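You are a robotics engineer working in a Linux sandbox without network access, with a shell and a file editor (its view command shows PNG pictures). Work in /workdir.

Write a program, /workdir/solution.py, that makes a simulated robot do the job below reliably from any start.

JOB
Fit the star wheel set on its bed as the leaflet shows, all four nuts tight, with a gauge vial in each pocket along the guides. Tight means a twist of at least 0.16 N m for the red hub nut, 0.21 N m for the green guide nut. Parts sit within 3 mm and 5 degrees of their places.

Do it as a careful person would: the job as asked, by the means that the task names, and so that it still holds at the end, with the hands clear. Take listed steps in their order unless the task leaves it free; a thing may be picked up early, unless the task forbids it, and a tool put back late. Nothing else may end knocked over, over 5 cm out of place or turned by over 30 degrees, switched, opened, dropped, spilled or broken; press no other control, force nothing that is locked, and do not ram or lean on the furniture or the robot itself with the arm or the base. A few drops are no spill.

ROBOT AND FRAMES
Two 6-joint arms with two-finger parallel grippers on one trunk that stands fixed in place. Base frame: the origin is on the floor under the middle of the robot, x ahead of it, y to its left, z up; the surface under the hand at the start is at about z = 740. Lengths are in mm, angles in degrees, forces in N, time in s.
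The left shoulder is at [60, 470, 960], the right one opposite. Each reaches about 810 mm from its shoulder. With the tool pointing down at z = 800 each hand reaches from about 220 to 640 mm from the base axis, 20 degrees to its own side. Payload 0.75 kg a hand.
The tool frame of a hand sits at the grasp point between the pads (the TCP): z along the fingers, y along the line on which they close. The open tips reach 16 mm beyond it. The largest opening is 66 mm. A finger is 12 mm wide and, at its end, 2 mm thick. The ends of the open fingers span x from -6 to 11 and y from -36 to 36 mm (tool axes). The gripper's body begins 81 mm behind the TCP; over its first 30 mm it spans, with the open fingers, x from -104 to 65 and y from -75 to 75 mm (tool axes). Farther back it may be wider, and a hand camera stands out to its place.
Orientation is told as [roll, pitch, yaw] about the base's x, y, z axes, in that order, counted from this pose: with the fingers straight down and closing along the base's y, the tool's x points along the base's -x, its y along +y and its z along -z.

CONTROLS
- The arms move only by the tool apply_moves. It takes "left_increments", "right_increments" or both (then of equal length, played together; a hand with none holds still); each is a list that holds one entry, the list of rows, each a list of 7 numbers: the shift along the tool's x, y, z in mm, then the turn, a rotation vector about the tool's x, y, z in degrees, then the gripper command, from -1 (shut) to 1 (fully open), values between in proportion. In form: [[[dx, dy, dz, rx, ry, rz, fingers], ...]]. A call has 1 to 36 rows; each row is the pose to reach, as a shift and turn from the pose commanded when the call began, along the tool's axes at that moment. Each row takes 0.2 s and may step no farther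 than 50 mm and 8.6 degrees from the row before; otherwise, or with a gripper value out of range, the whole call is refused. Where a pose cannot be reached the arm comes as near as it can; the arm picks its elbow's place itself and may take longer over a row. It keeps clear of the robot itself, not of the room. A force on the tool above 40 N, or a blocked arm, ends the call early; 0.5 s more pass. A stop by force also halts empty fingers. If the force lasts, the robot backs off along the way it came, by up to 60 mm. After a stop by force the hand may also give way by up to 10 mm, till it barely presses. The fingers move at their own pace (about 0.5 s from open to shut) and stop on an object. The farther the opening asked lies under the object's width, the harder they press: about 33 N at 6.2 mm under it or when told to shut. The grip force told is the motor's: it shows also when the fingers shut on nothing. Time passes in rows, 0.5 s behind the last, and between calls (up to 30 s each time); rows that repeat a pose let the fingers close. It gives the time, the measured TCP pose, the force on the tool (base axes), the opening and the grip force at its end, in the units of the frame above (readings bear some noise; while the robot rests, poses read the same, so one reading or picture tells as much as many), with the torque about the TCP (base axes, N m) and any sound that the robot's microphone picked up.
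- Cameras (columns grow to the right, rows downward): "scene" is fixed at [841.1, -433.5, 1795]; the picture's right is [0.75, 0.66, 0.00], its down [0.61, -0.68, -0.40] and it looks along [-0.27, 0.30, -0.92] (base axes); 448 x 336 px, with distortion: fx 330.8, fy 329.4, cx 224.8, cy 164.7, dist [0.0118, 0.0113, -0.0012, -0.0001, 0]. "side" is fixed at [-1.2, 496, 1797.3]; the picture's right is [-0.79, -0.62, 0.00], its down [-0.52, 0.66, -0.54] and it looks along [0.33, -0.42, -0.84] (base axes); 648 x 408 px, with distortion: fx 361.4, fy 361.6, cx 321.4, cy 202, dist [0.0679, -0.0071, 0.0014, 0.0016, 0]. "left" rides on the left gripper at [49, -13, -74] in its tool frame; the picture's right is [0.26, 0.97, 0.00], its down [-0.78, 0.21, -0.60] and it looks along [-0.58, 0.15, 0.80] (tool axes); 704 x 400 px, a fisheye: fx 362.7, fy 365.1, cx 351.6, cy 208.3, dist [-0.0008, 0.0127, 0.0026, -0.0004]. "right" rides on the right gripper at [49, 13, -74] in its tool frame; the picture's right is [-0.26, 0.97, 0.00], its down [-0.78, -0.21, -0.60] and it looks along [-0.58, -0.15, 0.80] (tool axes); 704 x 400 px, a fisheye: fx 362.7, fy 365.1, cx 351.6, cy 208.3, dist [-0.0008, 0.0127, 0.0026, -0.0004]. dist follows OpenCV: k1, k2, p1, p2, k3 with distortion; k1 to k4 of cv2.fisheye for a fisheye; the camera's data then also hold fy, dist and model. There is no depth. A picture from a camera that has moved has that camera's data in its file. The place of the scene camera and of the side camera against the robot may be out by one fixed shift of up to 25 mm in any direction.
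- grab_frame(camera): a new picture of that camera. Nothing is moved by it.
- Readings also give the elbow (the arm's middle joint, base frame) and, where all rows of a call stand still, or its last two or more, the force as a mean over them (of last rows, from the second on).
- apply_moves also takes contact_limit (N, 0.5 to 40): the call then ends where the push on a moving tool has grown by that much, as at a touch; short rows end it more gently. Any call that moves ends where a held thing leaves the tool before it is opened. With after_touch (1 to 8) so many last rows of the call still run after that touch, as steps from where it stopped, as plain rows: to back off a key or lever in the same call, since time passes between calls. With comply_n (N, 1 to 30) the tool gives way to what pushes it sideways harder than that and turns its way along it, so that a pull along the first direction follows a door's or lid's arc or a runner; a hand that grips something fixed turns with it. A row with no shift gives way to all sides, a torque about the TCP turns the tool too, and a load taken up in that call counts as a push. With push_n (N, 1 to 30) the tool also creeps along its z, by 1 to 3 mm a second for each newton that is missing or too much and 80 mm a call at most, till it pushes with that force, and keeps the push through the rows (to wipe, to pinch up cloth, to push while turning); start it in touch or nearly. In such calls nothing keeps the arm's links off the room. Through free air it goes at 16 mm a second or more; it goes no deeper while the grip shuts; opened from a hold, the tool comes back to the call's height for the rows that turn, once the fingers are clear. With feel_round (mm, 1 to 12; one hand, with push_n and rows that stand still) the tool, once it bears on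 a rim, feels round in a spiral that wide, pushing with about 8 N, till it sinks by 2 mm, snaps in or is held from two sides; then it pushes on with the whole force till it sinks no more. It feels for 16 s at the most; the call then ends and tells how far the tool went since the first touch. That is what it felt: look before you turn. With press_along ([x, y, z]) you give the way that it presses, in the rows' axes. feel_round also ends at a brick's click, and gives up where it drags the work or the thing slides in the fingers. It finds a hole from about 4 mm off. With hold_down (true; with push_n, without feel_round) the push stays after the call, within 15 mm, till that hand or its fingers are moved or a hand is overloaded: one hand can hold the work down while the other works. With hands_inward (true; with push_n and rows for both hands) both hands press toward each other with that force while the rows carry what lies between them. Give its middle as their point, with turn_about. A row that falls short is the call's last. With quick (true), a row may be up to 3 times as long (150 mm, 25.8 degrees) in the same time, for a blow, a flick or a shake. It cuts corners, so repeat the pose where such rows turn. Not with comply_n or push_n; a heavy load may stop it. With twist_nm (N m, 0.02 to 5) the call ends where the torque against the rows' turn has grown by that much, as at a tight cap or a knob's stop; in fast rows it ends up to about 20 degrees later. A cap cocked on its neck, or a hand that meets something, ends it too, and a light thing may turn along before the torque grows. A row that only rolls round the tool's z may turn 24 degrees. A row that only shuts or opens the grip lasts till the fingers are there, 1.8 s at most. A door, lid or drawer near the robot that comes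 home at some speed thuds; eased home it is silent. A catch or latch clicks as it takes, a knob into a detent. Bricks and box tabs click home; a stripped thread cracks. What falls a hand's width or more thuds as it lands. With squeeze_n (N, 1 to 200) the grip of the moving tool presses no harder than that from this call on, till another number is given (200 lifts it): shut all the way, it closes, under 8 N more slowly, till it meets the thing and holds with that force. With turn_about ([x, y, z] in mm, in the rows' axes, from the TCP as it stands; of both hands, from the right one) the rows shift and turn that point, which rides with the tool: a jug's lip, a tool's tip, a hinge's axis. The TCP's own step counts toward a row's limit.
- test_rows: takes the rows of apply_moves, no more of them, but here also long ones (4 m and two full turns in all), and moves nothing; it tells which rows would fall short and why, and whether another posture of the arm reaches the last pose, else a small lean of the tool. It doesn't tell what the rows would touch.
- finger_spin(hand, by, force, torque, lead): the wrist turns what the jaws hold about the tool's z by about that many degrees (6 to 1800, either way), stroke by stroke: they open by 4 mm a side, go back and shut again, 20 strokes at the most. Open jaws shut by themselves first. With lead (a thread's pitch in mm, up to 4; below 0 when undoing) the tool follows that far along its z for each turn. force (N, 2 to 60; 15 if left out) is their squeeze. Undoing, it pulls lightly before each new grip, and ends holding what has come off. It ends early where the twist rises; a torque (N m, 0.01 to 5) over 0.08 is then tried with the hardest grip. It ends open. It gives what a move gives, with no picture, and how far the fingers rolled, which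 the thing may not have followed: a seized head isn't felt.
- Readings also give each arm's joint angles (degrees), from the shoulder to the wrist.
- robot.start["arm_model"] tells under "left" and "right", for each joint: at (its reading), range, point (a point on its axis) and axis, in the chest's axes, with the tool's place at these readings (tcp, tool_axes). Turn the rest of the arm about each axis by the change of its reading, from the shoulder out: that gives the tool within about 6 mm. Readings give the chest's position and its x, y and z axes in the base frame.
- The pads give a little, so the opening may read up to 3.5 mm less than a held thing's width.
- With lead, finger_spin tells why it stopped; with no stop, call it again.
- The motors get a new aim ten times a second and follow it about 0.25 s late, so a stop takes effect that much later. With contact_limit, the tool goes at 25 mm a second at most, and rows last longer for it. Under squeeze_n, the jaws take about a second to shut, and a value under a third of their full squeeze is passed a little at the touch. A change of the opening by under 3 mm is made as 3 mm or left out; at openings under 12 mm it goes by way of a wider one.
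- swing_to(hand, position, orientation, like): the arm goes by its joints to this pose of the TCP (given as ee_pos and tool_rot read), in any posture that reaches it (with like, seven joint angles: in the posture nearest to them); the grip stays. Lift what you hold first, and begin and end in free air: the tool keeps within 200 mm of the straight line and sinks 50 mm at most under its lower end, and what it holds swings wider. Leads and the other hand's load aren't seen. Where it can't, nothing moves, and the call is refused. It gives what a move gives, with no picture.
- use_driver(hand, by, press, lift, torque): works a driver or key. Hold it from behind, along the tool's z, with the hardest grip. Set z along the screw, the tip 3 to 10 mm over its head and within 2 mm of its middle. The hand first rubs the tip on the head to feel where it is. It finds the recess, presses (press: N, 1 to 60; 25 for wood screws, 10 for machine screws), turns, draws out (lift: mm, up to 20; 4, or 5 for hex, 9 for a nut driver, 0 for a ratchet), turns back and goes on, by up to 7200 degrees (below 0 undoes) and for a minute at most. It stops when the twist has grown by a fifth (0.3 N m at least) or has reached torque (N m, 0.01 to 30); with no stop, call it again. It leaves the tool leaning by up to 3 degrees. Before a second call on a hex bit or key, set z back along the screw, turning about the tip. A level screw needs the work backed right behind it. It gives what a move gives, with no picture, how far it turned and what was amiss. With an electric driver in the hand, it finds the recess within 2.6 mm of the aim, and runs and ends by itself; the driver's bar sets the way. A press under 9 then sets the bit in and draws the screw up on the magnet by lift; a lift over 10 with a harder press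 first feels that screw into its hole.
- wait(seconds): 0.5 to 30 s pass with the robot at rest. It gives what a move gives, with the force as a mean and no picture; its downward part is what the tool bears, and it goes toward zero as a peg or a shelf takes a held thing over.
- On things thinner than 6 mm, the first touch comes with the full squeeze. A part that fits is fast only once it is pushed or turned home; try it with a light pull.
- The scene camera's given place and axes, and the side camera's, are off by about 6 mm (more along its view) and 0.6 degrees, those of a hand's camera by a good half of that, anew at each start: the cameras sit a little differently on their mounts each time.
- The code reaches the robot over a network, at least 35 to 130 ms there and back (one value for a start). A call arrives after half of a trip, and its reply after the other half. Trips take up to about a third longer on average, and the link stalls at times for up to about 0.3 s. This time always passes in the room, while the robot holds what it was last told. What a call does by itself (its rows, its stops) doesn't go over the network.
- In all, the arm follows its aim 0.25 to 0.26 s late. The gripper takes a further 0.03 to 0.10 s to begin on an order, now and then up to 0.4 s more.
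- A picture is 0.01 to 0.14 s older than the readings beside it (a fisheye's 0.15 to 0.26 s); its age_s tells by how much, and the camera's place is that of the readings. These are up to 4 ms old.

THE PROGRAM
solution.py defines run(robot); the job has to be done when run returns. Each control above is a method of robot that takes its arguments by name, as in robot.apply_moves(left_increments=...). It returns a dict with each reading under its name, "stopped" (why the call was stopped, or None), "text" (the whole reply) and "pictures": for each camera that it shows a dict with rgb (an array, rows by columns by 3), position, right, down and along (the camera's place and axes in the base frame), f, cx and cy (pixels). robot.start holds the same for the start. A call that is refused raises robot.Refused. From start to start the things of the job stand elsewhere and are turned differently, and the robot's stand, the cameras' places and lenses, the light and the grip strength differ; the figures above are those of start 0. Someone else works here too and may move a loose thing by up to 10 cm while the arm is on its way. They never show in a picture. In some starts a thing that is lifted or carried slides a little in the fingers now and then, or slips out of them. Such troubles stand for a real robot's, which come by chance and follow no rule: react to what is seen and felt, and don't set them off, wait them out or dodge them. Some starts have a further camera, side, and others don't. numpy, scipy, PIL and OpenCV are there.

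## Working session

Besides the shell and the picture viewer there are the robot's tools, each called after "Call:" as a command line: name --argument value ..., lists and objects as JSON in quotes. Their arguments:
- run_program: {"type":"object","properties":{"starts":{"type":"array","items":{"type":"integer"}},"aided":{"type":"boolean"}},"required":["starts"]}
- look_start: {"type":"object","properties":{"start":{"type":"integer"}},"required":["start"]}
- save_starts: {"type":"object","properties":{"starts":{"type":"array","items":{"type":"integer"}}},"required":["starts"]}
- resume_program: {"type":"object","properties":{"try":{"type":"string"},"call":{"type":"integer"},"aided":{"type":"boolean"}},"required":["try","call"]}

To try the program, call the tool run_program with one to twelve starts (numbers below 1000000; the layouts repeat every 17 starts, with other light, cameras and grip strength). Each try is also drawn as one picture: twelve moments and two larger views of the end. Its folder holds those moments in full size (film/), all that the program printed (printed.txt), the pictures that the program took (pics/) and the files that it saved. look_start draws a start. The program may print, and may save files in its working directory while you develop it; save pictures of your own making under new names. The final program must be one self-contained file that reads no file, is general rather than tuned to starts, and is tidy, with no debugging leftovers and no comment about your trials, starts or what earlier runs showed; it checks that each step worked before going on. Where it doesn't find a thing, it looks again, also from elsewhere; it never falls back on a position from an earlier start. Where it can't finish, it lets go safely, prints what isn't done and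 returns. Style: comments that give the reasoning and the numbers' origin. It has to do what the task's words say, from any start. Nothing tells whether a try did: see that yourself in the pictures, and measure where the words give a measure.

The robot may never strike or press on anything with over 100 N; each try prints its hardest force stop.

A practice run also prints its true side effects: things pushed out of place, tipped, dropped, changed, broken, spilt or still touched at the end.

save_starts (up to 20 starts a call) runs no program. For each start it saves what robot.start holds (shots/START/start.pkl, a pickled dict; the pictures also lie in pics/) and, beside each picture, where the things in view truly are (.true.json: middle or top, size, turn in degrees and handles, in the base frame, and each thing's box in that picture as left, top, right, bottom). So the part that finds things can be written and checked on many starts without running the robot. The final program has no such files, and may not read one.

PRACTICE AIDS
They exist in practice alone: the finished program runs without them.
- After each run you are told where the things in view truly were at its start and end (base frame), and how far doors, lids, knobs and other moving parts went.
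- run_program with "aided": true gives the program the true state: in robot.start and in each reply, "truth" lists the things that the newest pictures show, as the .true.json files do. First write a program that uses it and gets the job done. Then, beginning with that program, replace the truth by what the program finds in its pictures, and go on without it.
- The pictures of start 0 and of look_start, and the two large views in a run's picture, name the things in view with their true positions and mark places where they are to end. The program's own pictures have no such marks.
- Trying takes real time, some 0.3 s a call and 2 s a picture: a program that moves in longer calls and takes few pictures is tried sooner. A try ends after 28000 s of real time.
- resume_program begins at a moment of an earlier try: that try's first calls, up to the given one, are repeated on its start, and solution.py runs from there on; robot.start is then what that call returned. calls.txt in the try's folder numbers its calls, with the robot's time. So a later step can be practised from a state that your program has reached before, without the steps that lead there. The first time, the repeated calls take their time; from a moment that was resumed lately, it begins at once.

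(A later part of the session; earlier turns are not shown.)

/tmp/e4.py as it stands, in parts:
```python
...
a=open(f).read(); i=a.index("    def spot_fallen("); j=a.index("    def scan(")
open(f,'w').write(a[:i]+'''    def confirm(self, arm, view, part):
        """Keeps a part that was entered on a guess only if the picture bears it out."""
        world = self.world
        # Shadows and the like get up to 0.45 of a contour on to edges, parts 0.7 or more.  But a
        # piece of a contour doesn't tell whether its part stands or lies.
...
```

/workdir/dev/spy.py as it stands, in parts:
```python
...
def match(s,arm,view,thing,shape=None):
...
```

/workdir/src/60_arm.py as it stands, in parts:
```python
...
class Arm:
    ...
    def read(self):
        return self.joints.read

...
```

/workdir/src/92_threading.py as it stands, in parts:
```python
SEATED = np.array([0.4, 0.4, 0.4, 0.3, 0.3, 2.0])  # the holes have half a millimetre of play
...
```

Call:
run_program --starts '[119,120,121,122,123,125,126,127,128,129,130,134]' --aided true

```text
start 119: the program ran to its end; ended at 2874 s after 1597 calls; force stops 1, the hardest at 40 N; side effects: none; picture: runs/050_start119/film.png
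truly, at the start (base frame, mm): shaft collar middle [287.0, -154.0, 746.0], turned 94.0 degrees; star wheel middle [683.0, -195.0, 751.0], turned -70.0 degrees; curved guide middle [414.0, 450.0, 745.0], turned -73.0 degrees; star wheel middle [649.0, -406.0, 751.0], turned 135.0 degrees; curved guide middle [684.0, 322.0, 745.0], turned -122.0 degrees; post spacer middle [333.0, -308.0, 746.0], turned -112.0 degrees; post spacer middle [429.0, -203.0, 746.0], turned -170.0 degrees; post spacer middle [556.0, -228.0, 746.0], turned -33.0 degrees; gauge vial middle [427.0, 144.0, 771.0], turned 156.0 degrees; gauge vial middle [460.0, 27.0, 771.0], turned 142.0 degrees; gauge vial middle [404.0, -92.0, 771.0], turned -32.0 degrees; gauge vial middle [460.0, -133.0, 771.0], turned 108.0 degrees; red hub nut middle [516.0, -287.0, 753.0], turned -178.0 degrees; green guide nut middle [465.0, 196.0, 753.0], turned -85.0 degrees; green guide nut middle [503.0, 301.0, 753.0], turned 154.0 degrees; green guide nut middle [407.0, 260.0, 753.0], turned 110.0 degrees
truly, at the end (base frame, mm): shaft collar middle [613.0, 30.0, 758.0], turned 147.0 degrees; star wheel middle [614.0, 30.0, 775.0], turned -91.0 degrees; curved guide middle [656.0, 30.0, 791.0], turned -90.0 degrees; star wheel middle [614.0, 30.0, 797.0], turned 179.0 degrees; curved guide middle [656.0, 30.0, 769.0], turned -90.0 degrees; post spacer middle [614.0, -58.0, 780.0], turned -3.0 degrees; post spacer middle [614.0, 117.0, 780.0], turned -119.0 degrees; post spacer middle [702.0, 30.0, 780.0], turned 32.0 degrees; gauge vial middle [667.0, 8.0, 783.0], turned -177.0 degrees; gauge vial middle [635.0, -24.0, 783.0], turned 151.0 degrees; gauge vial middle [637.0, 82.0, 783.0], turned -8.0 degrees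; gauge vial middle [667.0, 51.0, 783.0], turned 127.0 degrees; red hub nut middle [614.0, 30.0, 821.0], turned -146.0 degrees; green guide nut middle [614.0, 117.0, 809.0], turned -125.0 degrees; green guide nut middle [702.0, 30.0, 809.0], turned 115.0 degrees; green guide nut middle [614.0, -58.0, 809.0], turned 103.0 degrees
n675 the left arm was stopped: stopped in row 13 (left hand): the force on the tool passed its limit at 40 N (the readings are from after the stop); the commanded pose is now the measured one
n915 the green nut does not get tight

start 120: the program ran to its end; ended at 2487 s after 1429 calls; force stops 0; side effects: none; picture: runs/050_start120/film.png
truly, at the start (base frame, mm): shaft collar middle [330.0, -290.0, 746.0], turned 137.0 degrees; star wheel middle [684.0, -182.0, 751.0], turned -77.0 degrees; curved guide middle [564.0, 340.0, 745.0], turned -103.0 degrees; star wheel middle [659.0, -345.0, 751.0], turned 87.0 degrees; curved guide middle [720.0, 317.0, 745.0], turned -89.0 degrees; post spacer middle [465.0, -166.0, 746.0], turned -22.0 degrees; post spacer middle [396.0, -176.0, 746.0], turned -40.0 degrees; post spacer middle [531.0, -227.0, 746.0], turned -9.0 degrees; gauge vial middle [443.0, 139.0, 771.0], turned -119.0 degrees; gauge vial middle [528.0, -161.0, 771.0], turned -26.0 degrees; gauge vial middle [459.0, -94.0, 771.0], turned 80.0 degrees; gauge vial middle [404.0, -380.0, 771.0], turned -99.0 degrees; red hub nut middle [466.0, 20.0, 753.0], turned 56.0 degrees; green guide nut middle [325.0, 211.0, 753.0], turned -92.0 degrees; green guide nut middle [356.0, -52.0, 753.0], turned -117.0 degrees; green guide nut middle [372.0, 361.0, 753.0], turned 166.0 degrees
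truly, at the end (base frame, mm): shaft collar middle [614.0, 29.0, 758.0], turned -97.0 degrees; star wheel middle [614.0, 30.0, 797.0], turned -90.0 degrees; curved guide middle [657.0, 29.0, 791.0], turned -90.0 degrees; star wheel middle [614.0, 30.0, 775.0], turned -180.0 degrees; curved guide middle [657.0, 29.0, 769.0], turned -90.0 degrees; post spacer middle [614.0, -58.0, 780.0], turned -106.0 degrees; post spacer middle [702.0, 30.0, 780.0], turned -18.0 degrees; post spacer middle [614.0, 117.0, 780.0], turned 51.0 degrees; gauge vial middle [668.0, 6.0, 783.0], turned -90.0 degrees; gauge vial middle [637.0, 83.0, 783.0], turned 17.0 degrees; gauge vial middle [668.0, 51.0, 783.0], turned 88.0 degrees; gauge vial middle [637.0, -23.0, 783.0], turned 179.0 degrees; red hub nut middle [614.0, 30.0, 821.0], turned 83.0 degrees; green guide nut middle [614.0, 117.0, 809.0], turned 173.0 degrees; green guide nut middle [702.0, 30.0, 809.0], turned -132.0 degrees; green guide nut middle [614.0, -58.0, 809.0], turned -21.0 degrees
n200 the right arm was stopped: stopped in row 2 (right hand): the held thing left the tool; the commanded pose is now the measured one
n390 the spacer is not where it was

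start 121: the program ran to its end; ended at 2177 s after 1329 calls; force stops 9, the hardest at 40 N; side effects: none; picture: runs/050_start121/film.png
truly, at the start (base frame, mm): shaft collar middle [372.0, -394.0, 746.0], turned 147.0 degrees; star wheel middle [701.0, -208.0, 751.0], turned -75.0 degrees; curved guide middle [572.0, 274.0, 745.0], turned -92.0 degrees; star wheel middle [672.0, -354.0, 751.0], turned -141.0 degrees; curved guide middle [725.0, 305.0, 745.0], turned -89.0 degrees; post spacer middle [560.0, -148.0, 746.0], turned -178.0 degrees; post spacer middle [474.0, -159.0, 746.0], turned 88.0 degrees; post spacer middle [514.0, -270.0, 746.0], turned 13.0 degrees; gauge vial middle [520.0, -207.0, 771.0], turned -124.0 degrees; gauge vial middle [353.0, 273.0, 771.0], turned 54.0 degrees; gauge vial middle [387.0, -216.0, 771.0], turned -93.0 degrees; gauge vial middle [516.0, -435.0, 771.0], turned 109.0 degrees; red hub nut middle [382.0, 87.0, 753.0], turned -94.0 degrees; green guide nut middle [405.0, 445.0, 753.0], turned -54.0 degrees; green guide nut middle [468.0, 64.0, 753.0], turned -7.0 degrees; green guide nut middle [349.0, 193.0, 753.0], turned -72.0 degrees
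truly, at the end (base frame, mm): shaft collar middle [614.0, 31.0, 758.0], turned -133.0 degrees; star wheel middle [614.0, 30.0, 775.0], turned -90.0 degrees; curved guide middle [656.0, 29.0, 791.0], turned -90.0 degrees; star wheel middle [614.0, 30.0, 797.0], turned -90.0 degrees; curved guide middle [657.0, 30.0, 769.0], turned -90.0 degrees; post spacer middle [614.0, -58.0, 780.0], turned 171.0 degrees; post spacer middle [702.0, 30.0, 780.0], turned 143.0 degrees; post spacer middle [614.0, 118.0, 780.0], turned 76.0 degrees; gauge vial middle [520.0, -207.0, 771.0], turned -124.0 degrees; gauge vial middle [353.0, 273.0, 771.0], turned 54.0 degrees; gauge vial middle [387.0, -216.0, 771.0], turned -93.0 degrees; gauge vial middle [516.0, -435.0, 771.0], turned 109.0 degrees; red hub nut middle [382.0, 87.0, 753.0], turned -94.0 degrees; green guide nut middle [405.0, 445.0, 753.0], turned -54.0 degrees; green guide nut middle [702.0, 30.0, 809.0], turned -40.0 degrees; green guide nut middle [349.0, 193.0, 753.0], turned -72.0 degrees
n198 the right arm was stopped: stopped in row 7 (right hand): the held thing left the tool; the commanded pose is now the measured one
n224 the right arm was stopped: stopped in row 7 (right hand): the held thing left the tool; the commanded pose is now the measured one
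n489 the left arm has fallen short
n655 the right arm was stopped: stopped in row 7 (right hand): the held thing left the tool; the commanded pose is now the measured one
n879 the left arm was stopped: stopped in row 13 (left hand): the force on the tool passed its limit at 40 N (the readings are from after the stop); the commanded pose is now the measured one
n918 the left arm was stopped: stopped in row 14 (left hand): the force on the tool passed its limit at 40 N (the readings are from after the stop); the commanded pose is now the measured one
n987 the left arm was stopped: stopped in row 13 (left hand): the force on the tool passed its limit at 40 N (the readings are from after the stop); the commanded pose is now the measured one
n1038 the left arm was stopped: stopped in row 13 (left hand): the force on the tool passed its limit at 40 N (the readings are from after the stop); the commanded pose is now the measured one
n1079 the left arm was stopped: stopped in row 12 (left hand): the force on the tool passed its limit at 40 N (the readings are from after the stop); the commanded pose is now the measured one
n1156 the left arm was stopped: stopped in row 13 (left hand): the force on the tool passed its limit at 40 N (the readings are from after the stop); the commanded pose is now the measured one
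n1195 the left arm was stopped: stopped in row 14 (left hand): the force on the tool passed its limit at 40 N (the readings are from after the stop); the commanded pose is now the measured one
n1257 the left arm was stopped: stopped in row 13 (left hand): the force on the tool passed its limit at 40 N (the readings are from after the stop); the commanded pose is now the measured one
n1324 the left arm was stopped: stopped in row 12 (left hand): the force on the tool passed its limit at 40 N (the readings are from after the stop); the commanded pose is now the measured one
not done: the middle green nut, the left green nut, the right green nut, the red nut, the vial at 22.5 degrees, the vial at -22.5 degrees, the vial at 67.5 degrees, the vial at -67.5 degrees

start 122: the program ran to its end; ended at 2332 s after 1306 calls; force stops 0; side effects: none; picture: runs/050_start122/film.png
truly, at the start (base frame, mm): shaft collar middle [350.0, -188.0, 746.0], turned -24.0 degrees; star wheel middle [615.0, -187.0, 751.0], turned -76.0 degrees; curved guide middle [490.0, 297.0, 745.0], turned -86.0 degrees; star wheel middle [674.0, -350.0, 751.0], turned 1.0 degrees; curved guide middle [667.0, 314.0, 745.0], turned -92.0 degrees; post spacer middle [292.0, -312.0, 746.0], turned -12.0 degrees; post spacer middle [429.0, -412.0, 746.0], turned -59.0 degrees; post spacer middle [322.0, -269.0, 746.0], turned 36.0 degrees; gauge vial middle [365.0, 157.0, 771.0], turned 9.0 degrees; gauge vial middle [410.0, 104.0, 771.0], turned 149.0 degrees; gauge vial middle [394.0, -10.0, 771.0], turned -22.0 degrees; gauge vial middle [445.0, -95.0, 771.0], turned -76.0 degrees; red hub nut middle [389.0, -110.0, 753.0], turned 179.0 degrees; green guide nut middle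 [349.0, 236.0, 753.0], turned -129.0 degrees; green guide nut middle [302.0, 83.0, 753.0], turned -86.0 degrees; green guide nut middle [411.0, 448.0, 753.0], turned -67.0 degrees
truly, at the end (base frame, mm): shaft collar middle [563.0, 30.0, 758.0], turned -1.0 degrees; star wheel middle [564.0, 30.0, 775.0], turned -90.0 degrees; curved guide middle [607.0, 30.0, 791.0], turned -90.0 degrees; star wheel middle [564.0, 30.0, 797.0], turned 0.0 degrees; curved guide middle [606.0, 30.0, 769.0], turned -90.0 degrees; post spacer middle [564.0, -57.0, 780.0], turned -69.0 degrees; post spacer middle [651.0, 30.0, 780.0], turned 5.0 degrees; post spacer middle [564.0, 117.0, 780.0], turned 83.0 degrees; gauge vial middle [617.0, 8.0, 783.0], turned -14.0 degrees; gauge vial middle [586.0, 82.0, 783.0], turned 158.0 degrees; gauge vial middle [586.0, -24.0, 783.0], turned -38.0 degrees; gauge vial middle [618.0, 52.0, 783.0], turned -64.0 degrees; red hub nut middle [564.0, 30.0, 821.0], turned -162.0 degrees; green guide nut middle [652.0, 30.0, 809.0], turned -66.0 degrees; green guide nut middle [564.0, 117.0, 809.0], turned -71.0 degrees; green guide nut middle [564.0, -58.0, 809.0], turned 97.0 degrees

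start 123: the program ran to its end; ended at 2438 s after 1378 calls; force stops 1, the hardest at 40 N; side effects: none; picture: runs/050_start123/film.png
truly, at the start (base frame, mm): shaft collar middle [458.0, 223.0, 746.0], turned 94.0 degrees; star wheel middle [701.0, -238.0, 751.0], turned -97.0 degrees; curved guide middle [519.0, 360.0, 745.0], turned -9.0 degrees; star wheel middle [584.0, -287.0, 751.0], turned -133.0 degrees; curved guide middle [713.0, 311.0, 745.0], turned -93.0 degrees; post spacer middle [447.0, -41.0, 746.0], turned 74.0 degrees; post spacer middle [392.0, -329.0, 746.0], turned 3.0 degrees; post spacer middle [455.0, -324.0, 746.0], turned 127.0 degrees; gauge vial middle [611.0, 198.0, 771.0], turned 125.0 degrees; gauge vial middle [392.0, -190.0, 771.0], turned -29.0 degrees; gauge vial middle [506.0, -145.0, 771.0], turned -77.0 degrees; gauge vial middle [478.0, -90.0, 771.0], turned 118.0 degrees; red hub nut middle [358.0, 28.0, 753.0], turned -173.0 degrees; green guide nut middle [542.0, 227.0, 753.0], turned 21.0 degrees; green guide nut middle [334.0, 95.0, 753.0], turned 26.0 degrees; green guide nut middle [333.0, 293.0, 753.0], turned -80.0 degrees
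truly, at the end (base frame, mm): star wheel middle [614.0, 30.0, 797.0], turned -90.0 degrees; curved guide middle [656.0, 30.0, 791.0], turned -90.0 degrees; star wheel middle [614.0, 30.0, 775.0], turned -91.0 degrees; curved guide middle [656.0, 29.0, 769.0], turned -90.0 degrees; post spacer middle [614.0, 117.0, 780.0], turned 46.0 degrees; post spacer middle [614.0, -57.0, 780.0], turned 62.0 degrees; gauge vial middle [637.0, 82.0, 783.0], turned 122.0 degrees; gauge vial middle [668.0, 6.0, 783.0], turned 2.0 degrees; gauge vial middle [636.0, -23.0, 783.0], turned -165.0 degrees; gauge vial middle [668.0, 51.0, 783.0], turned 134.0 degrees; red hub nut middle [614.0, 30.0, 821.0], turned -99.0 degrees; green guide nut middle [701.0, 30.0, 809.0], turned 2.0 degrees; green guide nut middle [614.0, 118.0, 809.0], turned -13.0 degrees; green guide nut middle [614.0, -57.0, 809.0], turned -84.0 degrees
n286 the spacer is not where it was
n658 the left arm was stopped: stopped in row 13 (left hand): the force on the tool passed its limit at 40 N (the readings are from after the stop); the commanded pose is now the measured one

start 125: the program ran to its end; ended at 428 s after 278 calls; force stops 0; side effects: none; picture: runs/050_start125/film.png
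truly, at the start (base frame, mm): shaft collar middle [370.0, -289.0, 746.0], turned -149.0 degrees; star wheel middle [693.0, -203.0, 751.0], turned -72.0 degrees; curved guide middle [586.0, 295.0, 745.0], turned -90.0 degrees; star wheel middle [637.0, -389.0, 751.0], turned -40.0 degrees; curved guide middle [708.0, 270.0, 745.0], turned -92.0 degrees; post spacer middle [516.0, -120.0, 746.0], turned 58.0 degrees; post spacer middle [351.0, -86.0, 746.0], turned 105.0 degrees; post spacer middle [576.0, -230.0, 746.0], turned 11.0 degrees; gauge vial middle [374.0, 325.0, 771.0], turned -131.0 degrees; gauge vial middle [537.0, -175.0, 771.0], turned -12.0 degrees; gauge vial middle [449.0, -28.0, 771.0], turned 39.0 degrees; gauge vial middle [373.0, 113.0, 771.0], turned -22.0 degrees; red hub nut middle [502.0, -270.0, 753.0], turned 71.0 degrees; green guide nut middle [393.0, 380.0, 753.0], turned 72.0 degrees; green guide nut middle [442.0, 286.0, 753.0], turned 28.0 degrees; green guide nut middle [426.0, 98.0, 753.0], turned 152.0 degrees
truly, at the end (base frame, mm): shaft collar middle [614.0, 30.0, 758.0], turned -178.0 degrees; star wheel middle [693.0, -203.0, 751.0], turned -72.0 degrees; curved guide middle [585.0, 295.0, 745.0], turned -91.0 degrees; star wheel middle [637.0, -389.0, 751.0], turned -40.0 degrees; curved guide middle [681.0, 292.0, 749.0], turned -103.0 degrees; post spacer middle [516.0, -120.0, 746.0], turned 58.0 degrees; post spacer middle [351.0, -86.0, 746.0], turned 105.0 degrees; post spacer middle [576.0, -230.0, 746.0], turned 11.0 degrees; gauge vial middle [374.0, 325.0, 771.0], turned -131.0 degrees; gauge vial middle [537.0, -175.0, 771.0], turned -12.0 degrees; gauge vial middle [449.0, -28.0, 771.0], turned 39.0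 degrees; gauge vial middle [373.0, 113.0, 771.0], turned -22.0 degrees; red hub nut middle [502.0, -270.0, 753.0], turned 71.0 degrees; green guide nut middle [393.0, 380.0, 753.0], turned 72.0 degrees; green guide nut middle [442.0, 286.0, 753.0], turned 28.0 degrees; green guide nut middle [426.0, 98.0, 753.0], turned 152.0 degrees
n153 the left arm was stopped: stopped in row 11 (left hand): the held thing left the tool; the commanded pose is now the measured one
n169 the guide is not where it was
n184 the guide is not where it was
n199 the guide is not where it was
n214 the guide is not where it was
n229 the guide is not where it was
n244 the guide is not where it was
n259 the guide is not where it was
n274 the guide is not where it was
not done: the lower guide, the lower wheel, the middle spacer, the left spacer, the right spacer, the upper guide, the upper wheel, the middle green nut, the left green nut, the right green nut, the red nut, the vial at 22.5 degrees, the vial at -22.5 degrees, the vial at 67.5 degrees, the vial at -67.5 degrees

start 126: the program ran to its end; ended at 2869 s after 1644 calls; force stops 0; side effects: none; picture: runs/050_start126/film.png
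truly, at the start (base frame, mm): shaft collar middle [338.0, 1.0, 746.0], turned 160.0 degrees; star wheel middle [715.0, -194.0, 751.0], turned -81.0 degrees; curved guide middle [526.0, 341.0, 745.0], turned 99.0 degrees; star wheel middle [649.0, -383.0, 751.0], turned -4.0 degrees; curved guide middle [723.0, 291.0, 745.0], turned -97.0 degrees; post spacer middle [498.0, -422.0, 746.0], turned 154.0 degrees; post spacer middle [615.0, -116.0, 746.0], turned 81.0 degrees; post spacer middle [478.0, -348.0, 746.0], turned 173.0 degrees; gauge vial middle [451.0, 43.0, 771.0], turned 79.0 degrees; gauge vial middle [426.0, -14.0, 771.0], turned 176.0 degrees; gauge vial middle [457.0, 119.0, 771.0], turned -49.0 degrees; gauge vial middle [553.0, -265.0, 771.0], turned -168.0 degrees; red hub nut middle [521.0, -172.0, 753.0], turned -59.0 degrees; green guide nut middle [382.0, 103.0, 753.0], turned 92.0 degrees; green guide nut middle [291.0, 157.0, 753.0], turned 118.0 degrees; green guide nut middle [392.0, 247.0, 753.0], turned 95.0 degrees
truly, at the end (base frame, mm): shaft collar middle [614.0, 30.0, 758.0], turned -102.0 degrees; star wheel middle [614.0, 30.0, 797.0], turned -91.0 degrees; curved guide middle [656.0, 30.0, 791.0], turned -90.0 degrees; star wheel middle [614.0, 30.0, 775.0], turned -1.0 degrees; curved guide middle [657.0, 30.0, 769.0], turned -90.0 degrees; post spacer middle [701.0, 30.0, 780.0], turned -135.0 degrees; post spacer middle [614.0, -57.0, 780.0], turned 83.0 degrees; post spacer middle [614.0, 118.0, 780.0], turned -142.0 degrees; gauge vial middle [668.0, 51.0, 783.0], turned 154.0 degrees; gauge vial middle [637.0, -24.0, 783.0], turned -84.0 degrees; gauge vial middle [637.0, 83.0, 783.0], turned -47.0 degrees; gauge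 vial middle [668.0, 6.0, 783.0], turned -146.0 degrees; red hub nut middle [614.0, 30.0, 821.0], turned -18.0 degrees; green guide nut middle [701.0, 30.0, 809.0], turned 108.0 degrees; green guide nut middle [614.0, -57.0, 809.0], turned 3.0 degrees; green guide nut middle [614.0, 118.0, 809.0], turned 108.0 degrees
n1216 the left arm was stopped: stopped in row 11 (left hand): the held thing left the tool; the commanded pose is now the measured one
n1558 the left arm was stopped: stopped in row 6 (left hand): the held thing left the tool; the commanded pose is now the measured one

start 127: the program ran to its end; ended at 2814 s after 1552 calls; force stops 2, the hardest at 41 N; side effects: none; picture: runs/050_start127/film.png
truly, at the start (base frame, mm): shaft collar middle [487.0, -115.0, 746.0], turned -147.0 degrees; star wheel middle [708.0, -193.0, 751.0], turned -79.0 degrees; curved guide middle [514.0, 280.0, 745.0], turned -96.0 degrees; star wheel middle [718.0, -418.0, 751.0], turned -104.0 degrees; curved guide middle [682.0, 293.0, 745.0], turned -88.0 degrees; post spacer middle [395.0, -309.0, 746.0], turned 157.0 degrees; post spacer middle [636.0, -309.0, 746.0], turned -123.0 degrees; post spacer middle [416.0, -264.0, 746.0], turned 9.0 degrees; gauge vial middle [350.0, 146.0, 771.0], turned -66.0 degrees; gauge vial middle [361.0, -173.0, 771.0], turned -160.0 degrees; gauge vial middle [415.0, 128.0, 771.0], turned -60.0 degrees; gauge vial middle [563.0, -230.0, 771.0], turned 8.0 degrees; red hub nut middle [340.0, -364.0, 753.0], turned -178.0 degrees; green guide nut middle [523.0, 500.0, 753.0], turned -34.0 degrees; green guide nut middle [398.0, 43.0, 753.0], turned -121.0 degrees; green guide nut middle [317.0,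 271.0, 753.0], turned 131.0 degrees
truly, at the end (base frame, mm): shaft collar middle [613.0, 30.0, 758.0], turned -130.0 degrees; star wheel middle [614.0, 30.0, 797.0], turned -91.0 degrees; curved guide middle [656.0, 30.0, 791.0], turned -90.0 degrees; star wheel middle [614.0, 30.0, 775.0], turned -91.0 degrees; curved guide middle [657.0, 30.0, 769.0], turned -90.0 degrees; post spacer middle [701.0, 30.0, 780.0], turned -135.0 degrees; post spacer middle [614.0, -58.0, 780.0], turned -94.0 degrees; post spacer middle [614.0, 117.0, 780.0], turned 75.0 degrees; gauge vial middle [635.0, 83.0, 783.0], turned -80.0 degrees; gauge vial middle [667.0, 52.0, 783.0], turned -125.0 degrees; gauge vial middle [667.0, 8.0, 783.0], turned -44.0 degrees; gauge vial middle [635.0, -25.0, 783.0], turned 113.0 degrees; red hub nut middle [614.0, 30.0, 821.0], turned 103.0 degrees; green guide nut middle [701.0, 30.0, 809.0], turned -131.0 degrees; green guide nut middle [614.0, 118.0, 809.0], turned -133.0 degrees; green guide nut middle [614.0, -57.0, 809.0], turned 156.0 degrees
n190 the right arm was stopped: stopped in row 7 (right hand): the held thing left the tool; the commanded pose is now the measured one
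n670 the left arm was stopped: stopped in row 13 (left hand): the force on the tool passed its limit at 40 N (the readings are from after the stop); the commanded pose is now the measured one
n727 the left arm was stopped: stopped in row 13 (left hand): the force on the tool passed its limit at 41 N (the readings are from after the stop); the commanded pose is now the measured one
n1501 the vial at -67.5 degrees sticks 3 mm above its seat
n1509 the vial at -67.5 degrees sticks 4 mm above its seat

start 128: the program ran to its end; ended at 2801 s after 1617 calls; force stops 1, the hardest at 40 N; side effects: none; picture: runs/050_start128/film.png
truly, at the start (base frame, mm): shaft collar middle [451.0, -139.0, 746.0], turned 90.0 degrees; star wheel middle [686.0, -202.0, 751.0], turned -77.0 degrees; curved guide middle [568.0, 315.0, 745.0], turned -92.0 degrees; star wheel middle [633.0, -384.0, 751.0], turned 155.0 degrees; curved guide middle [714.0, 288.0, 745.0], turned -87.0 degrees; post spacer middle [512.0, -145.0, 746.0], turned 150.0 degrees; post spacer middle [361.0, -297.0, 746.0], turned -31.0 degrees; post spacer middle [487.0, -265.0, 746.0], turned -116.0 degrees; gauge vial middle [318.0, 255.0, 771.0], turned -126.0 degrees; gauge vial middle [567.0, -164.0, 771.0], turned 177.0 degrees; gauge vial middle [467.0, -3.0, 771.0], turned -28.0 degrees; gauge vial middle [324.0, -206.0, 771.0], turned 92.0 degrees; red hub nut middle [476.0, -206.0, 753.0], turned -22.0 degrees; green guide nut middle [399.0, 98.0, 753.0], turned 41.0 degrees; green guide nut middle [330.0, 159.0, 753.0], turned -63.0 degrees; green guide nut middle [423.0, 199.0, 753.0], turned 62.0 degrees
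truly, at the end (base frame, mm): shaft collar middle [613.0, 30.0, 758.0], turned 112.0 degrees; star wheel middle [614.0, 30.0, 797.0], turned -90.0 degrees; curved guide middle [656.0, 29.0, 791.0], turned -90.0 degrees; star wheel middle [614.0, 30.0, 775.0], turned -180.0 degrees; curved guide middle [656.0, 29.0, 769.0], turned -90.0 degrees; post spacer middle [701.0, 30.0, 780.0], turned -142.0 degrees; post spacer middle [614.0, -57.0, 780.0], turned -119.0 degrees; post spacer middle [615.0, 117.0, 780.0], turned -59.0 degrees; gauge vial middle [637.0, 83.0, 783.0], turned -37.0 degrees; gauge vial middle [636.0, -24.0, 783.0], turned 106.0 degrees; gauge vial middle [669.0, 7.0, 783.0], turned 54.0 degrees; gauge vial middle [668.0, 52.0, 783.0], turned 132.0 degrees; red hub nut middle [614.0, 30.0, 821.0], turned -17.0 degrees; green guide nut middle [702.0, 30.0, 809.0], turned 123.0 degrees; green guide nut middle [614.0, -58.0, 809.0], turned -119.0 degrees; green guide nut middle [614.0, 117.0, 809.0], turned 48.0 degrees
n548 the left arm has fallen short
n550 the left arm was stopped: stopped in row 8 (left hand): the arm was blocked; the commanded pose is now the measured one
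n835 the left arm was stopped: stopped in row 13 (left hand): the force on the tool passed its limit at 40 N (the readings are from after the stop); the commanded pose is now the measured one

start 129: the program ran to its end; ended at 2307 s after 1350 calls; force stops 0; side effects: none; picture: runs/050_start129/film.png
truly, at the start (base frame, mm): shaft collar middle [484.0, -145.0, 746.0], turned -6.0 degrees; star wheel middle [650.0, -208.0, 751.0], turned -84.0 degrees; curved guide middle [582.0, 288.0, 745.0], turned -92.0 degrees; star wheel middle [406.0, -378.0, 751.0], turned 158.0 degrees; curved guide middle [713.0, 285.0, 745.0], turned -87.0 degrees; post spacer middle [496.0, -266.0, 746.0], turned -164.0 degrees; post spacer middle [383.0, -209.0, 746.0], turned 123.0 degrees; post spacer middle [536.0, -169.0, 746.0], turned 171.0 degrees; gauge vial middle [579.0, 507.0, 771.0], turned -30.0 degrees; gauge vial middle [386.0, 63.0, 771.0], turned -42.0 degrees; gauge vial middle [420.0, -44.0, 771.0], turned -151.0 degrees; gauge vial middle [341.0, -74.0, 771.0], turned 58.0 degrees; red hub nut middle [415.0, -145.0, 753.0], turned 130.0 degrees; green guide nut middle [483.0, 252.0, 753.0], turned -129.0 degrees; green guide nut middle [423.0, 294.0, 753.0], turned 108.0 degrees; green guide nut middle [477.0, 114.0, 753.0], turned -109.0 degrees
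truly, at the end (base frame, mm): shaft collar middle [613.0, 30.0, 758.0], turned -47.0 degrees; star wheel middle [614.0, 30.0, 775.0], turned -91.0 degrees; curved guide middle [656.0, 30.0, 791.0], turned -90.0 degrees; star wheel middle [614.0, 30.0, 797.0], turned -91.0 degrees; curved guide middle [656.0, 30.0, 769.0], turned -90.0 degrees; post spacer middle [702.0, 30.0, 780.0], turned -101.0 degrees; post spacer middle [614.0, -58.0, 780.0], turned 99.0 degrees; post spacer middle [614.0, 117.0, 780.0], turned -155.0 degrees; gauge vial middle [668.0, 7.0, 783.0], turned -62.0 degrees; gauge vial middle [635.0, -24.0, 783.0], turned -72.0 degrees; gauge vial middle [667.0, 52.0, 783.0], turned -88.0 degrees; gauge vial middle [636.0, 83.0, 783.0], turned 87.0 degrees; red hub nut middle [614.0, 30.0, 821.0], turned 103.0 degrees; green guide nut middle [614.0, 117.0, 809.0], turned 146.0 degrees; green guide nut middle [614.0, -58.0, 809.0], turned 99.0 degrees; green guide nut middle [702.0, 30.0, 809.0], turned -108.0 degrees

start 130: the program ran to its end; ended at 2514 s after 1370 calls; force stops 0; side effects: none; picture: runs/050_start130/film.png
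truly, at the start (base frame, mm): shaft collar middle [420.0, -106.0, 746.0], turned 73.0 degrees; star wheel middle [701.0, -231.0, 751.0], turned -97.0 degrees; curved guide middle [586.0, 295.0, 745.0], turned -90.0 degrees; star wheel middle [635.0, -395.0, 751.0], turned -172.0 degrees; curved guide middle [723.0, 306.0, 745.0], turned -90.0 degrees; post spacer middle [576.0, -146.0, 746.0], turned -24.0 degrees; post spacer middle [497.0, -26.0, 746.0], turned 79.0 degrees; post spacer middle [280.0, -77.0, 746.0], turned 173.0 degrees; gauge vial middle [485.0, 217.0, 771.0], turned 168.0 degrees; gauge vial middle [553.0, -202.0, 771.0], turned 164.0 degrees; gauge vial middle [417.0, 161.0, 771.0], turned -100.0 degrees; gauge vial middle [485.0, 153.0, 771.0], turned -63.0 degrees; red hub nut middle [468.0, 66.0, 753.0], turned -58.0 degrees; green guide nut middle [377.0, 398.0, 753.0], turned 70.0 degrees; green guide nut middle [403.0, -49.0, 753.0], turned -161.0 degrees; green guide nut middle [490.0, 376.0, 753.0], turned -69.0 degrees
truly, at the end (base frame, mm): star wheel middle [614.0, 30.0, 775.0], turned -91.0 degrees; curved guide middle [656.0, 30.0, 791.0], turned -90.0 degrees; star wheel middle [614.0, 30.0, 797.0], turned -92.0 degrees; curved guide middle [656.0, 29.0, 769.0], turned -90.0 degrees; post spacer middle [614.0, -57.0, 780.0], turned 18.0 degrees; post spacer middle [614.0, 117.0, 780.0], turned 92.0 degrees; post spacer middle [702.0, 30.0, 780.0], turned -134.0 degrees; gauge vial middle [637.0, 83.0, 783.0], turned 146.0 degrees; gauge vial middle [635.0, -24.0, 783.0], turned -97.0 degrees; gauge vial middle [667.0, 7.0, 783.0], turned -89.0 degrees; gauge vial middle [667.0, 52.0, 783.0], turned 179.0 degrees; red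 hub nut middle [614.0, 30.0, 821.0], turned -99.0 degrees; green guide nut middle [614.0, -58.0, 809.0], turned -71.0 degrees; green guide nut middle [702.0, 30.0, 809.0], turned -179.0 degrees; green guide nut middle [614.0, 117.0, 809.0], turned 180.0 degrees
n672 the green nut is not where it was

start 134: the program ran to its end; ended at 2537 s after 1472 calls; force stops 0; side effects: none; picture: runs/050_start134/film.png
truly, at the start (base frame, mm): shaft collar middle [323.0, -42.0, 746.0], turned -135.0 degrees; star wheel middle [642.0, -176.0, 751.0], turned -58.0 degrees; curved guide middle [558.0, 291.0, 745.0], turned 92.0 degrees; star wheel middle [722.0, -394.0, 751.0], turned -92.0 degrees; curved guide middle [733.0, 325.0, 745.0], turned -89.0 degrees; post spacer middle [506.0, -277.0, 746.0], turned -152.0 degrees; post spacer middle [371.0, -226.0, 746.0], turned 115.0 degrees; post spacer middle [508.0, -234.0, 746.0], turned 54.0 degrees; gauge vial middle [427.0, 369.0, 771.0], turned 65.0 degrees; gauge vial middle [490.0, -113.0, 771.0], turned -103.0 degrees; gauge vial middle [486.0, -5.0, 771.0], turned 136.0 degrees; gauge vial middle [503.0, -184.0, 771.0], turned 31.0 degrees; red hub nut middle [358.0, -340.0, 753.0], turned 114.0 degrees; green guide nut middle [322.0, 88.0, 753.0], turned 141.0 degrees; green guide nut middle [407.0, 152.0, 753.0], turned 147.0 degrees; green guide nut middle [500.0, 431.0, 753.0], turned 67.0 degrees
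truly, at the end (base frame, mm): shaft collar middle [613.0, 30.0, 758.0], turned -36.0 degrees; star wheel middle [614.0, 30.0, 797.0], turned -1.0 degrees; curved guide middle [657.0, 30.0, 791.0], turned -90.0 degrees; star wheel middle [614.0, 30.0, 775.0], turned -91.0 degrees; curved guide middle [657.0, 30.0, 769.0], turned -90.0 degrees; post spacer middle [702.0, 30.0, 780.0], turned -80.0 degrees; post spacer middle [614.0, 117.0, 780.0], turned 175.0 degrees; post spacer middle [614.0, -58.0, 780.0], turned 36.0 degrees; gauge vial middle [637.0, 83.0, 783.0], turned -19.0 degrees; gauge vial middle [668.0, 51.0, 783.0], turned -108.0 degrees; gauge vial middle [668.0, 7.0, 783.0], turned -126.0 degrees; gauge vial middle [636.0, -24.0, 783.0], turned 123.0 degrees; red hub nut middle [614.0, 30.0, 821.0], turned 42.0 degrees; green guide nut middle [614.0, -58.0, 809.0], turned 57.0 degrees; green guide nut middle [701.0, 30.0, 809.0], turned 117.0 degrees; green guide nut middle [614.0, 117.0, 809.0], turned -12.0 degrees
n310 the spacer is not where it was
n454 no hand gets a guide there
```

```bash
cd /workdir; cat > /tmp/tw4.py <<'EOF'
import glob,re,sys
w=lambda a,p=360:(a+p/2)%p-p/2
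R={}
for f in sorted(sum([glob.glob(f'runs/{r}_start*/out.txt') for r in sys.argv[1:]],[])):
    idx=-1; cur=None
    for l in open(f).read().split('\n'):
        m=re.match(r'\s+SEATED t\d+ the (.*) nut \(\[.*\], \[.*\], (\S+), ',l)
        if m: y0=float(m[2]); name=m[1]; cur=[]; R.setdefault(name,[]).append((f[5:8]+'/'+f[14:17],cur))
        if cur is None: continue
        m=re.match(r'TIGHT n\d+ .* stance (\(.*?\)).*, (\S+)\)$',l)
        if m and name.startswith('middle'): cur.append(m[1].replace(' ',''))
        m=re.match(r'\s+(EMB|shut|end|wrench \w+) \[(\S+) (\S+) (\S+)\] a(\S+) ph(\S+) y(\S+) w(\S+)',l)
        if m:
            o=w(float(m[7])-y0)
            if m[1]=='EMB': e=m; (len(cur)<3 and not any('@' in c for c in cur)) and cur.append(f'@{o:.0f}')
            if m[1]=='end': cur.append(f'T{e[6]}>{m[6]}:{o:.0f}')
            if m[1].startswith('wrench'): cur.append(f'W{float(e[2]):.0f},{float(m[4]):.0f}:{o:.0f}')
        if 'TROUBLE' in l: cur.append('!'+l.split()[-1][:6] if 'force' not in l else '!F')
        if 'TIGHTENED' in l: cur.append('= '+l.split()[-1]); cur=None
for k in R:
    print(k)
    for n,c in R[k]: print(n,' '.join(c))
EOF
python /tmp/tw4.py 050
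```

```text
middle green
050/119 (2,61) (1,56) @-7 !F (3,62) (1,56) W-2,2:-10 W-2,-5:-11 W-2,6:-13 W-1,10:-14 W-2,9:-14 W-2,8:-17 W-2,-6:-17 W-1,10:-17 W-2,-0:-18 W-0,13:-19 W-0,9:-20 W-1,6:-20 W-2,-11:-21 W-2,8:-21 W-1,19:-21 W-2,6:-22 W-0,18:-22 W0,4:-22 W-1,11:-22 W-1,12:-22 W-1,10:-22 W-1,16:-23 W-1,8:-23 W2,9:-23 W-2,5:-23 W-1,4:-23 W-0,14:-24 W-1,-0:-24 W-1,16:-25 W-0,21:-25 !tight (4,62) (1,57) W-2,-8:-25 W-2,-5:-28 W-2,3:-28 W-2,-13:-28 W-1,7:-28 W-1,-2:-29 W-1,-2:-29 W-2,-6:-29 = -4
050/120 (-6,63) (-1,63) @16 W-2,-7:-21 W-2,-7:-29 T22>27:-29 T22>27:-29 T21>28:-29 T22>26:-30 T20>26:-30 = -30
050/121 (2,61) (2,56) @-61 W-5,25:-62 W-3,5:-62 W-3,11:-62 W-3,6:-62 !F (3,61) (1,56) !F (3,61) (1,56) W-0,4:-67 W-3,0:-67 W-3,20:-67 !F (3,61) (1,56) W-2,13:-67 !F (3,61) (1,56) !F (3,61) (1,56) W-4,19:-66 W-2,8:-66 W-3,26:-66 W-2,12:-66 !F (3,61) (1,56) !F (3,61) (1,56) W-4,6:-66 W-2,16:-66 !F (3,61) (1,56) W-4,4:-66 W-2,15:-66 W-2,15:-66 !F
050/122 (12,54) (8,45) @-4 T2>5:-22 T17>-21:-25 T14>-23:-27 T12>-24:-28 T11>-25:-29 = -29
050/123 (-6,61) (0,62) @12 T7>7:5 W-1,-1:-15 !F (-5,61) (0,62) W-1,-2:-18 W-1,-6:-18 W-0,-2:-19 W-0,-8:-19 W0,-4:-20 W-1,-8:-21 = -4
050/126 (-7,62) (-1,62) @9 W-1,-10:-12 W-2,-9:-17 W-1,-11:-26 W-2,-12:-33 T21>27:-33 T21>26:-34 = -34
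050/127 (1,61) (2,57) @-9 !F (2,61) (1,57) W-1,-3:-12 W-2,6:-13 !F (2,61) (1,57) W-2,4:-15 W-2,-1:-24 W-1,-7:-24 W-2,-8:-24 W-2,-11:-24 W-3,-11:-35 T22>-24:-36 T21>-25:-37 T20>-25:-37 = -23
050/128 (1,60) (1,56) @-7 W-2,2:-7 W-2,6:-8 W-1,11:-8 W-2,1:-9 W-2,9:-9 W-2,7:-10 W-1,11:-11 !F (2,61) (2,57) W-2,4:-21 W-2,2:-21 W-2,8:-22 W-2,11:-22 W-2,-11:-23 W-2,2:-23 W-2,-0:-23 W-2,-4:-23 W-2,-11:-24 W-1,17:-24 W-1,5:-25 W-1,5:-25 W-2,13:-25 W-2,2:-25 = -13
050/129 (-3,62) (1,60) @-5 W-1,-2:-6 W-1,-4:-8 W-0,-4:-9 W-0,-4:-10 W-2,-10:-11 W-1,-4:-11 = -11
050/130 (-1,61) (1,58) @-5 W-1,-11:-6 W-1,-5:-8 W-2,-10:-19 W-2,-11:-22 W-2,-11:-23 W-2,-7:-23 W-2,-5:-23 W-1,-10:-23 W-2,-10:-23 W-2,-7:-24 = -24
050/134 (-1,61) (1,59) @-5 W-2,-10:-7 W-1,-6:-8 W-1,2:-14 W-1,-6:-19 W-1,-6:-20 W-2,-3:-21 W-0,-2:-22 W-3,-9:-29 W-1,0:-29 W-3,-11:-29 W-2,-9:-29 W-0,-0:-29 W-1,1:-30 W-0,-3:-30 = -30
left green
050/119 @-9 T4>5:-31 T4>24:-35 T3>26:-36 = -36
050/120 @-7 T5>5:-28 T6>30:-30 T5>24:-34 T4>25:-36 T3>26:-37 = -37
050/122 @-5 T4>6:-27 T5>24:-32 T3>25:-34 T4>27:-35 = -35
050/123 @-7 T3>5:-29 T4>23:-34 T3>23:-39 T3>26:-40 = -40
050/126 @-7 T3>5:-29 T4>20:-37 T4>27:-38 T4>27:-39 = -39
050/127 @-7 T2>4:-29 T4>19:-38 T3>24:-40 T4>27:-41 = -41
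050/128 @-6 T3>4:-27 T4>18:-37 T3>25:-38 T4>27:-39 = -39
050/129 @-38 T4>8:-58 T5>27:-60 T4>28:-61 = -61
050/130 @-7 T3>7:-27 T5>30:-28 T5>28:-29 = -29
050/134 @-8 T2>6:-27 T6>21:-35 T4>24:-38 T4>25:-40 = -40
right green
050/119 @-10 T6>5:-35 T5>28:-37 T3>26:-38 = -38
050/120 @-6 T7>5:-33 T3>26:-35 T3>25:-38 = -38
050/122 @-11 T5>6:-33 T4>27:-34 T3>27:-35 = -35
050/123 @-6 T5>3:-32 T5>24:-36 T4>25:-39 = -39
050/126 @-8 T5>7:-30 T7>25:-35 T5>27:-37 T4>27:-38 = -38
050/127 @-6 T4>3:-32 T3>22:-36 T3>27:-37 T5>29:-38 T4>27:-39 = -39
050/128 @-8 T4>3:-26 T8>27:-32 T3>23:-36 T3>27:-37 T2>27:-38 = -38
050/129 @-9 T3>3:-33 T3>27:-34 T3>26:-35 = -35
050/130 @-10 T5>11:-27 T5>29:-28 T4>28:-29 = -29
050/134 @-8 T4>5:-31 T4>23:-36 T3>25:-38 T4>26:-39 = -39
red
050/119 @1 T4>26:-1 T4>27:-1 = 0
050/120 @-1 T3>27:-1 T2>27:-1 = -1
050/122 @1 T2>26:0 T3>27:0 = 0
050/123 @1 T3>26:0 T3>27:0 = 0
050/126 @0 T4>29:0 T3>28:0 = 0
050/127 @0 T3>28:0 T4>27:0 = 0
050/128 @8 T2>17:-1 T3>27:-1 T4>30:0 = 0
050/129 @8 T4>20:0 T4>27:0 T4>27:0 = 1
050/130 @0 T3>27:0 T3>27:0 = 0
050/134 @7 T3>20:0 T6>29:0 T5>28:0 = 0
```

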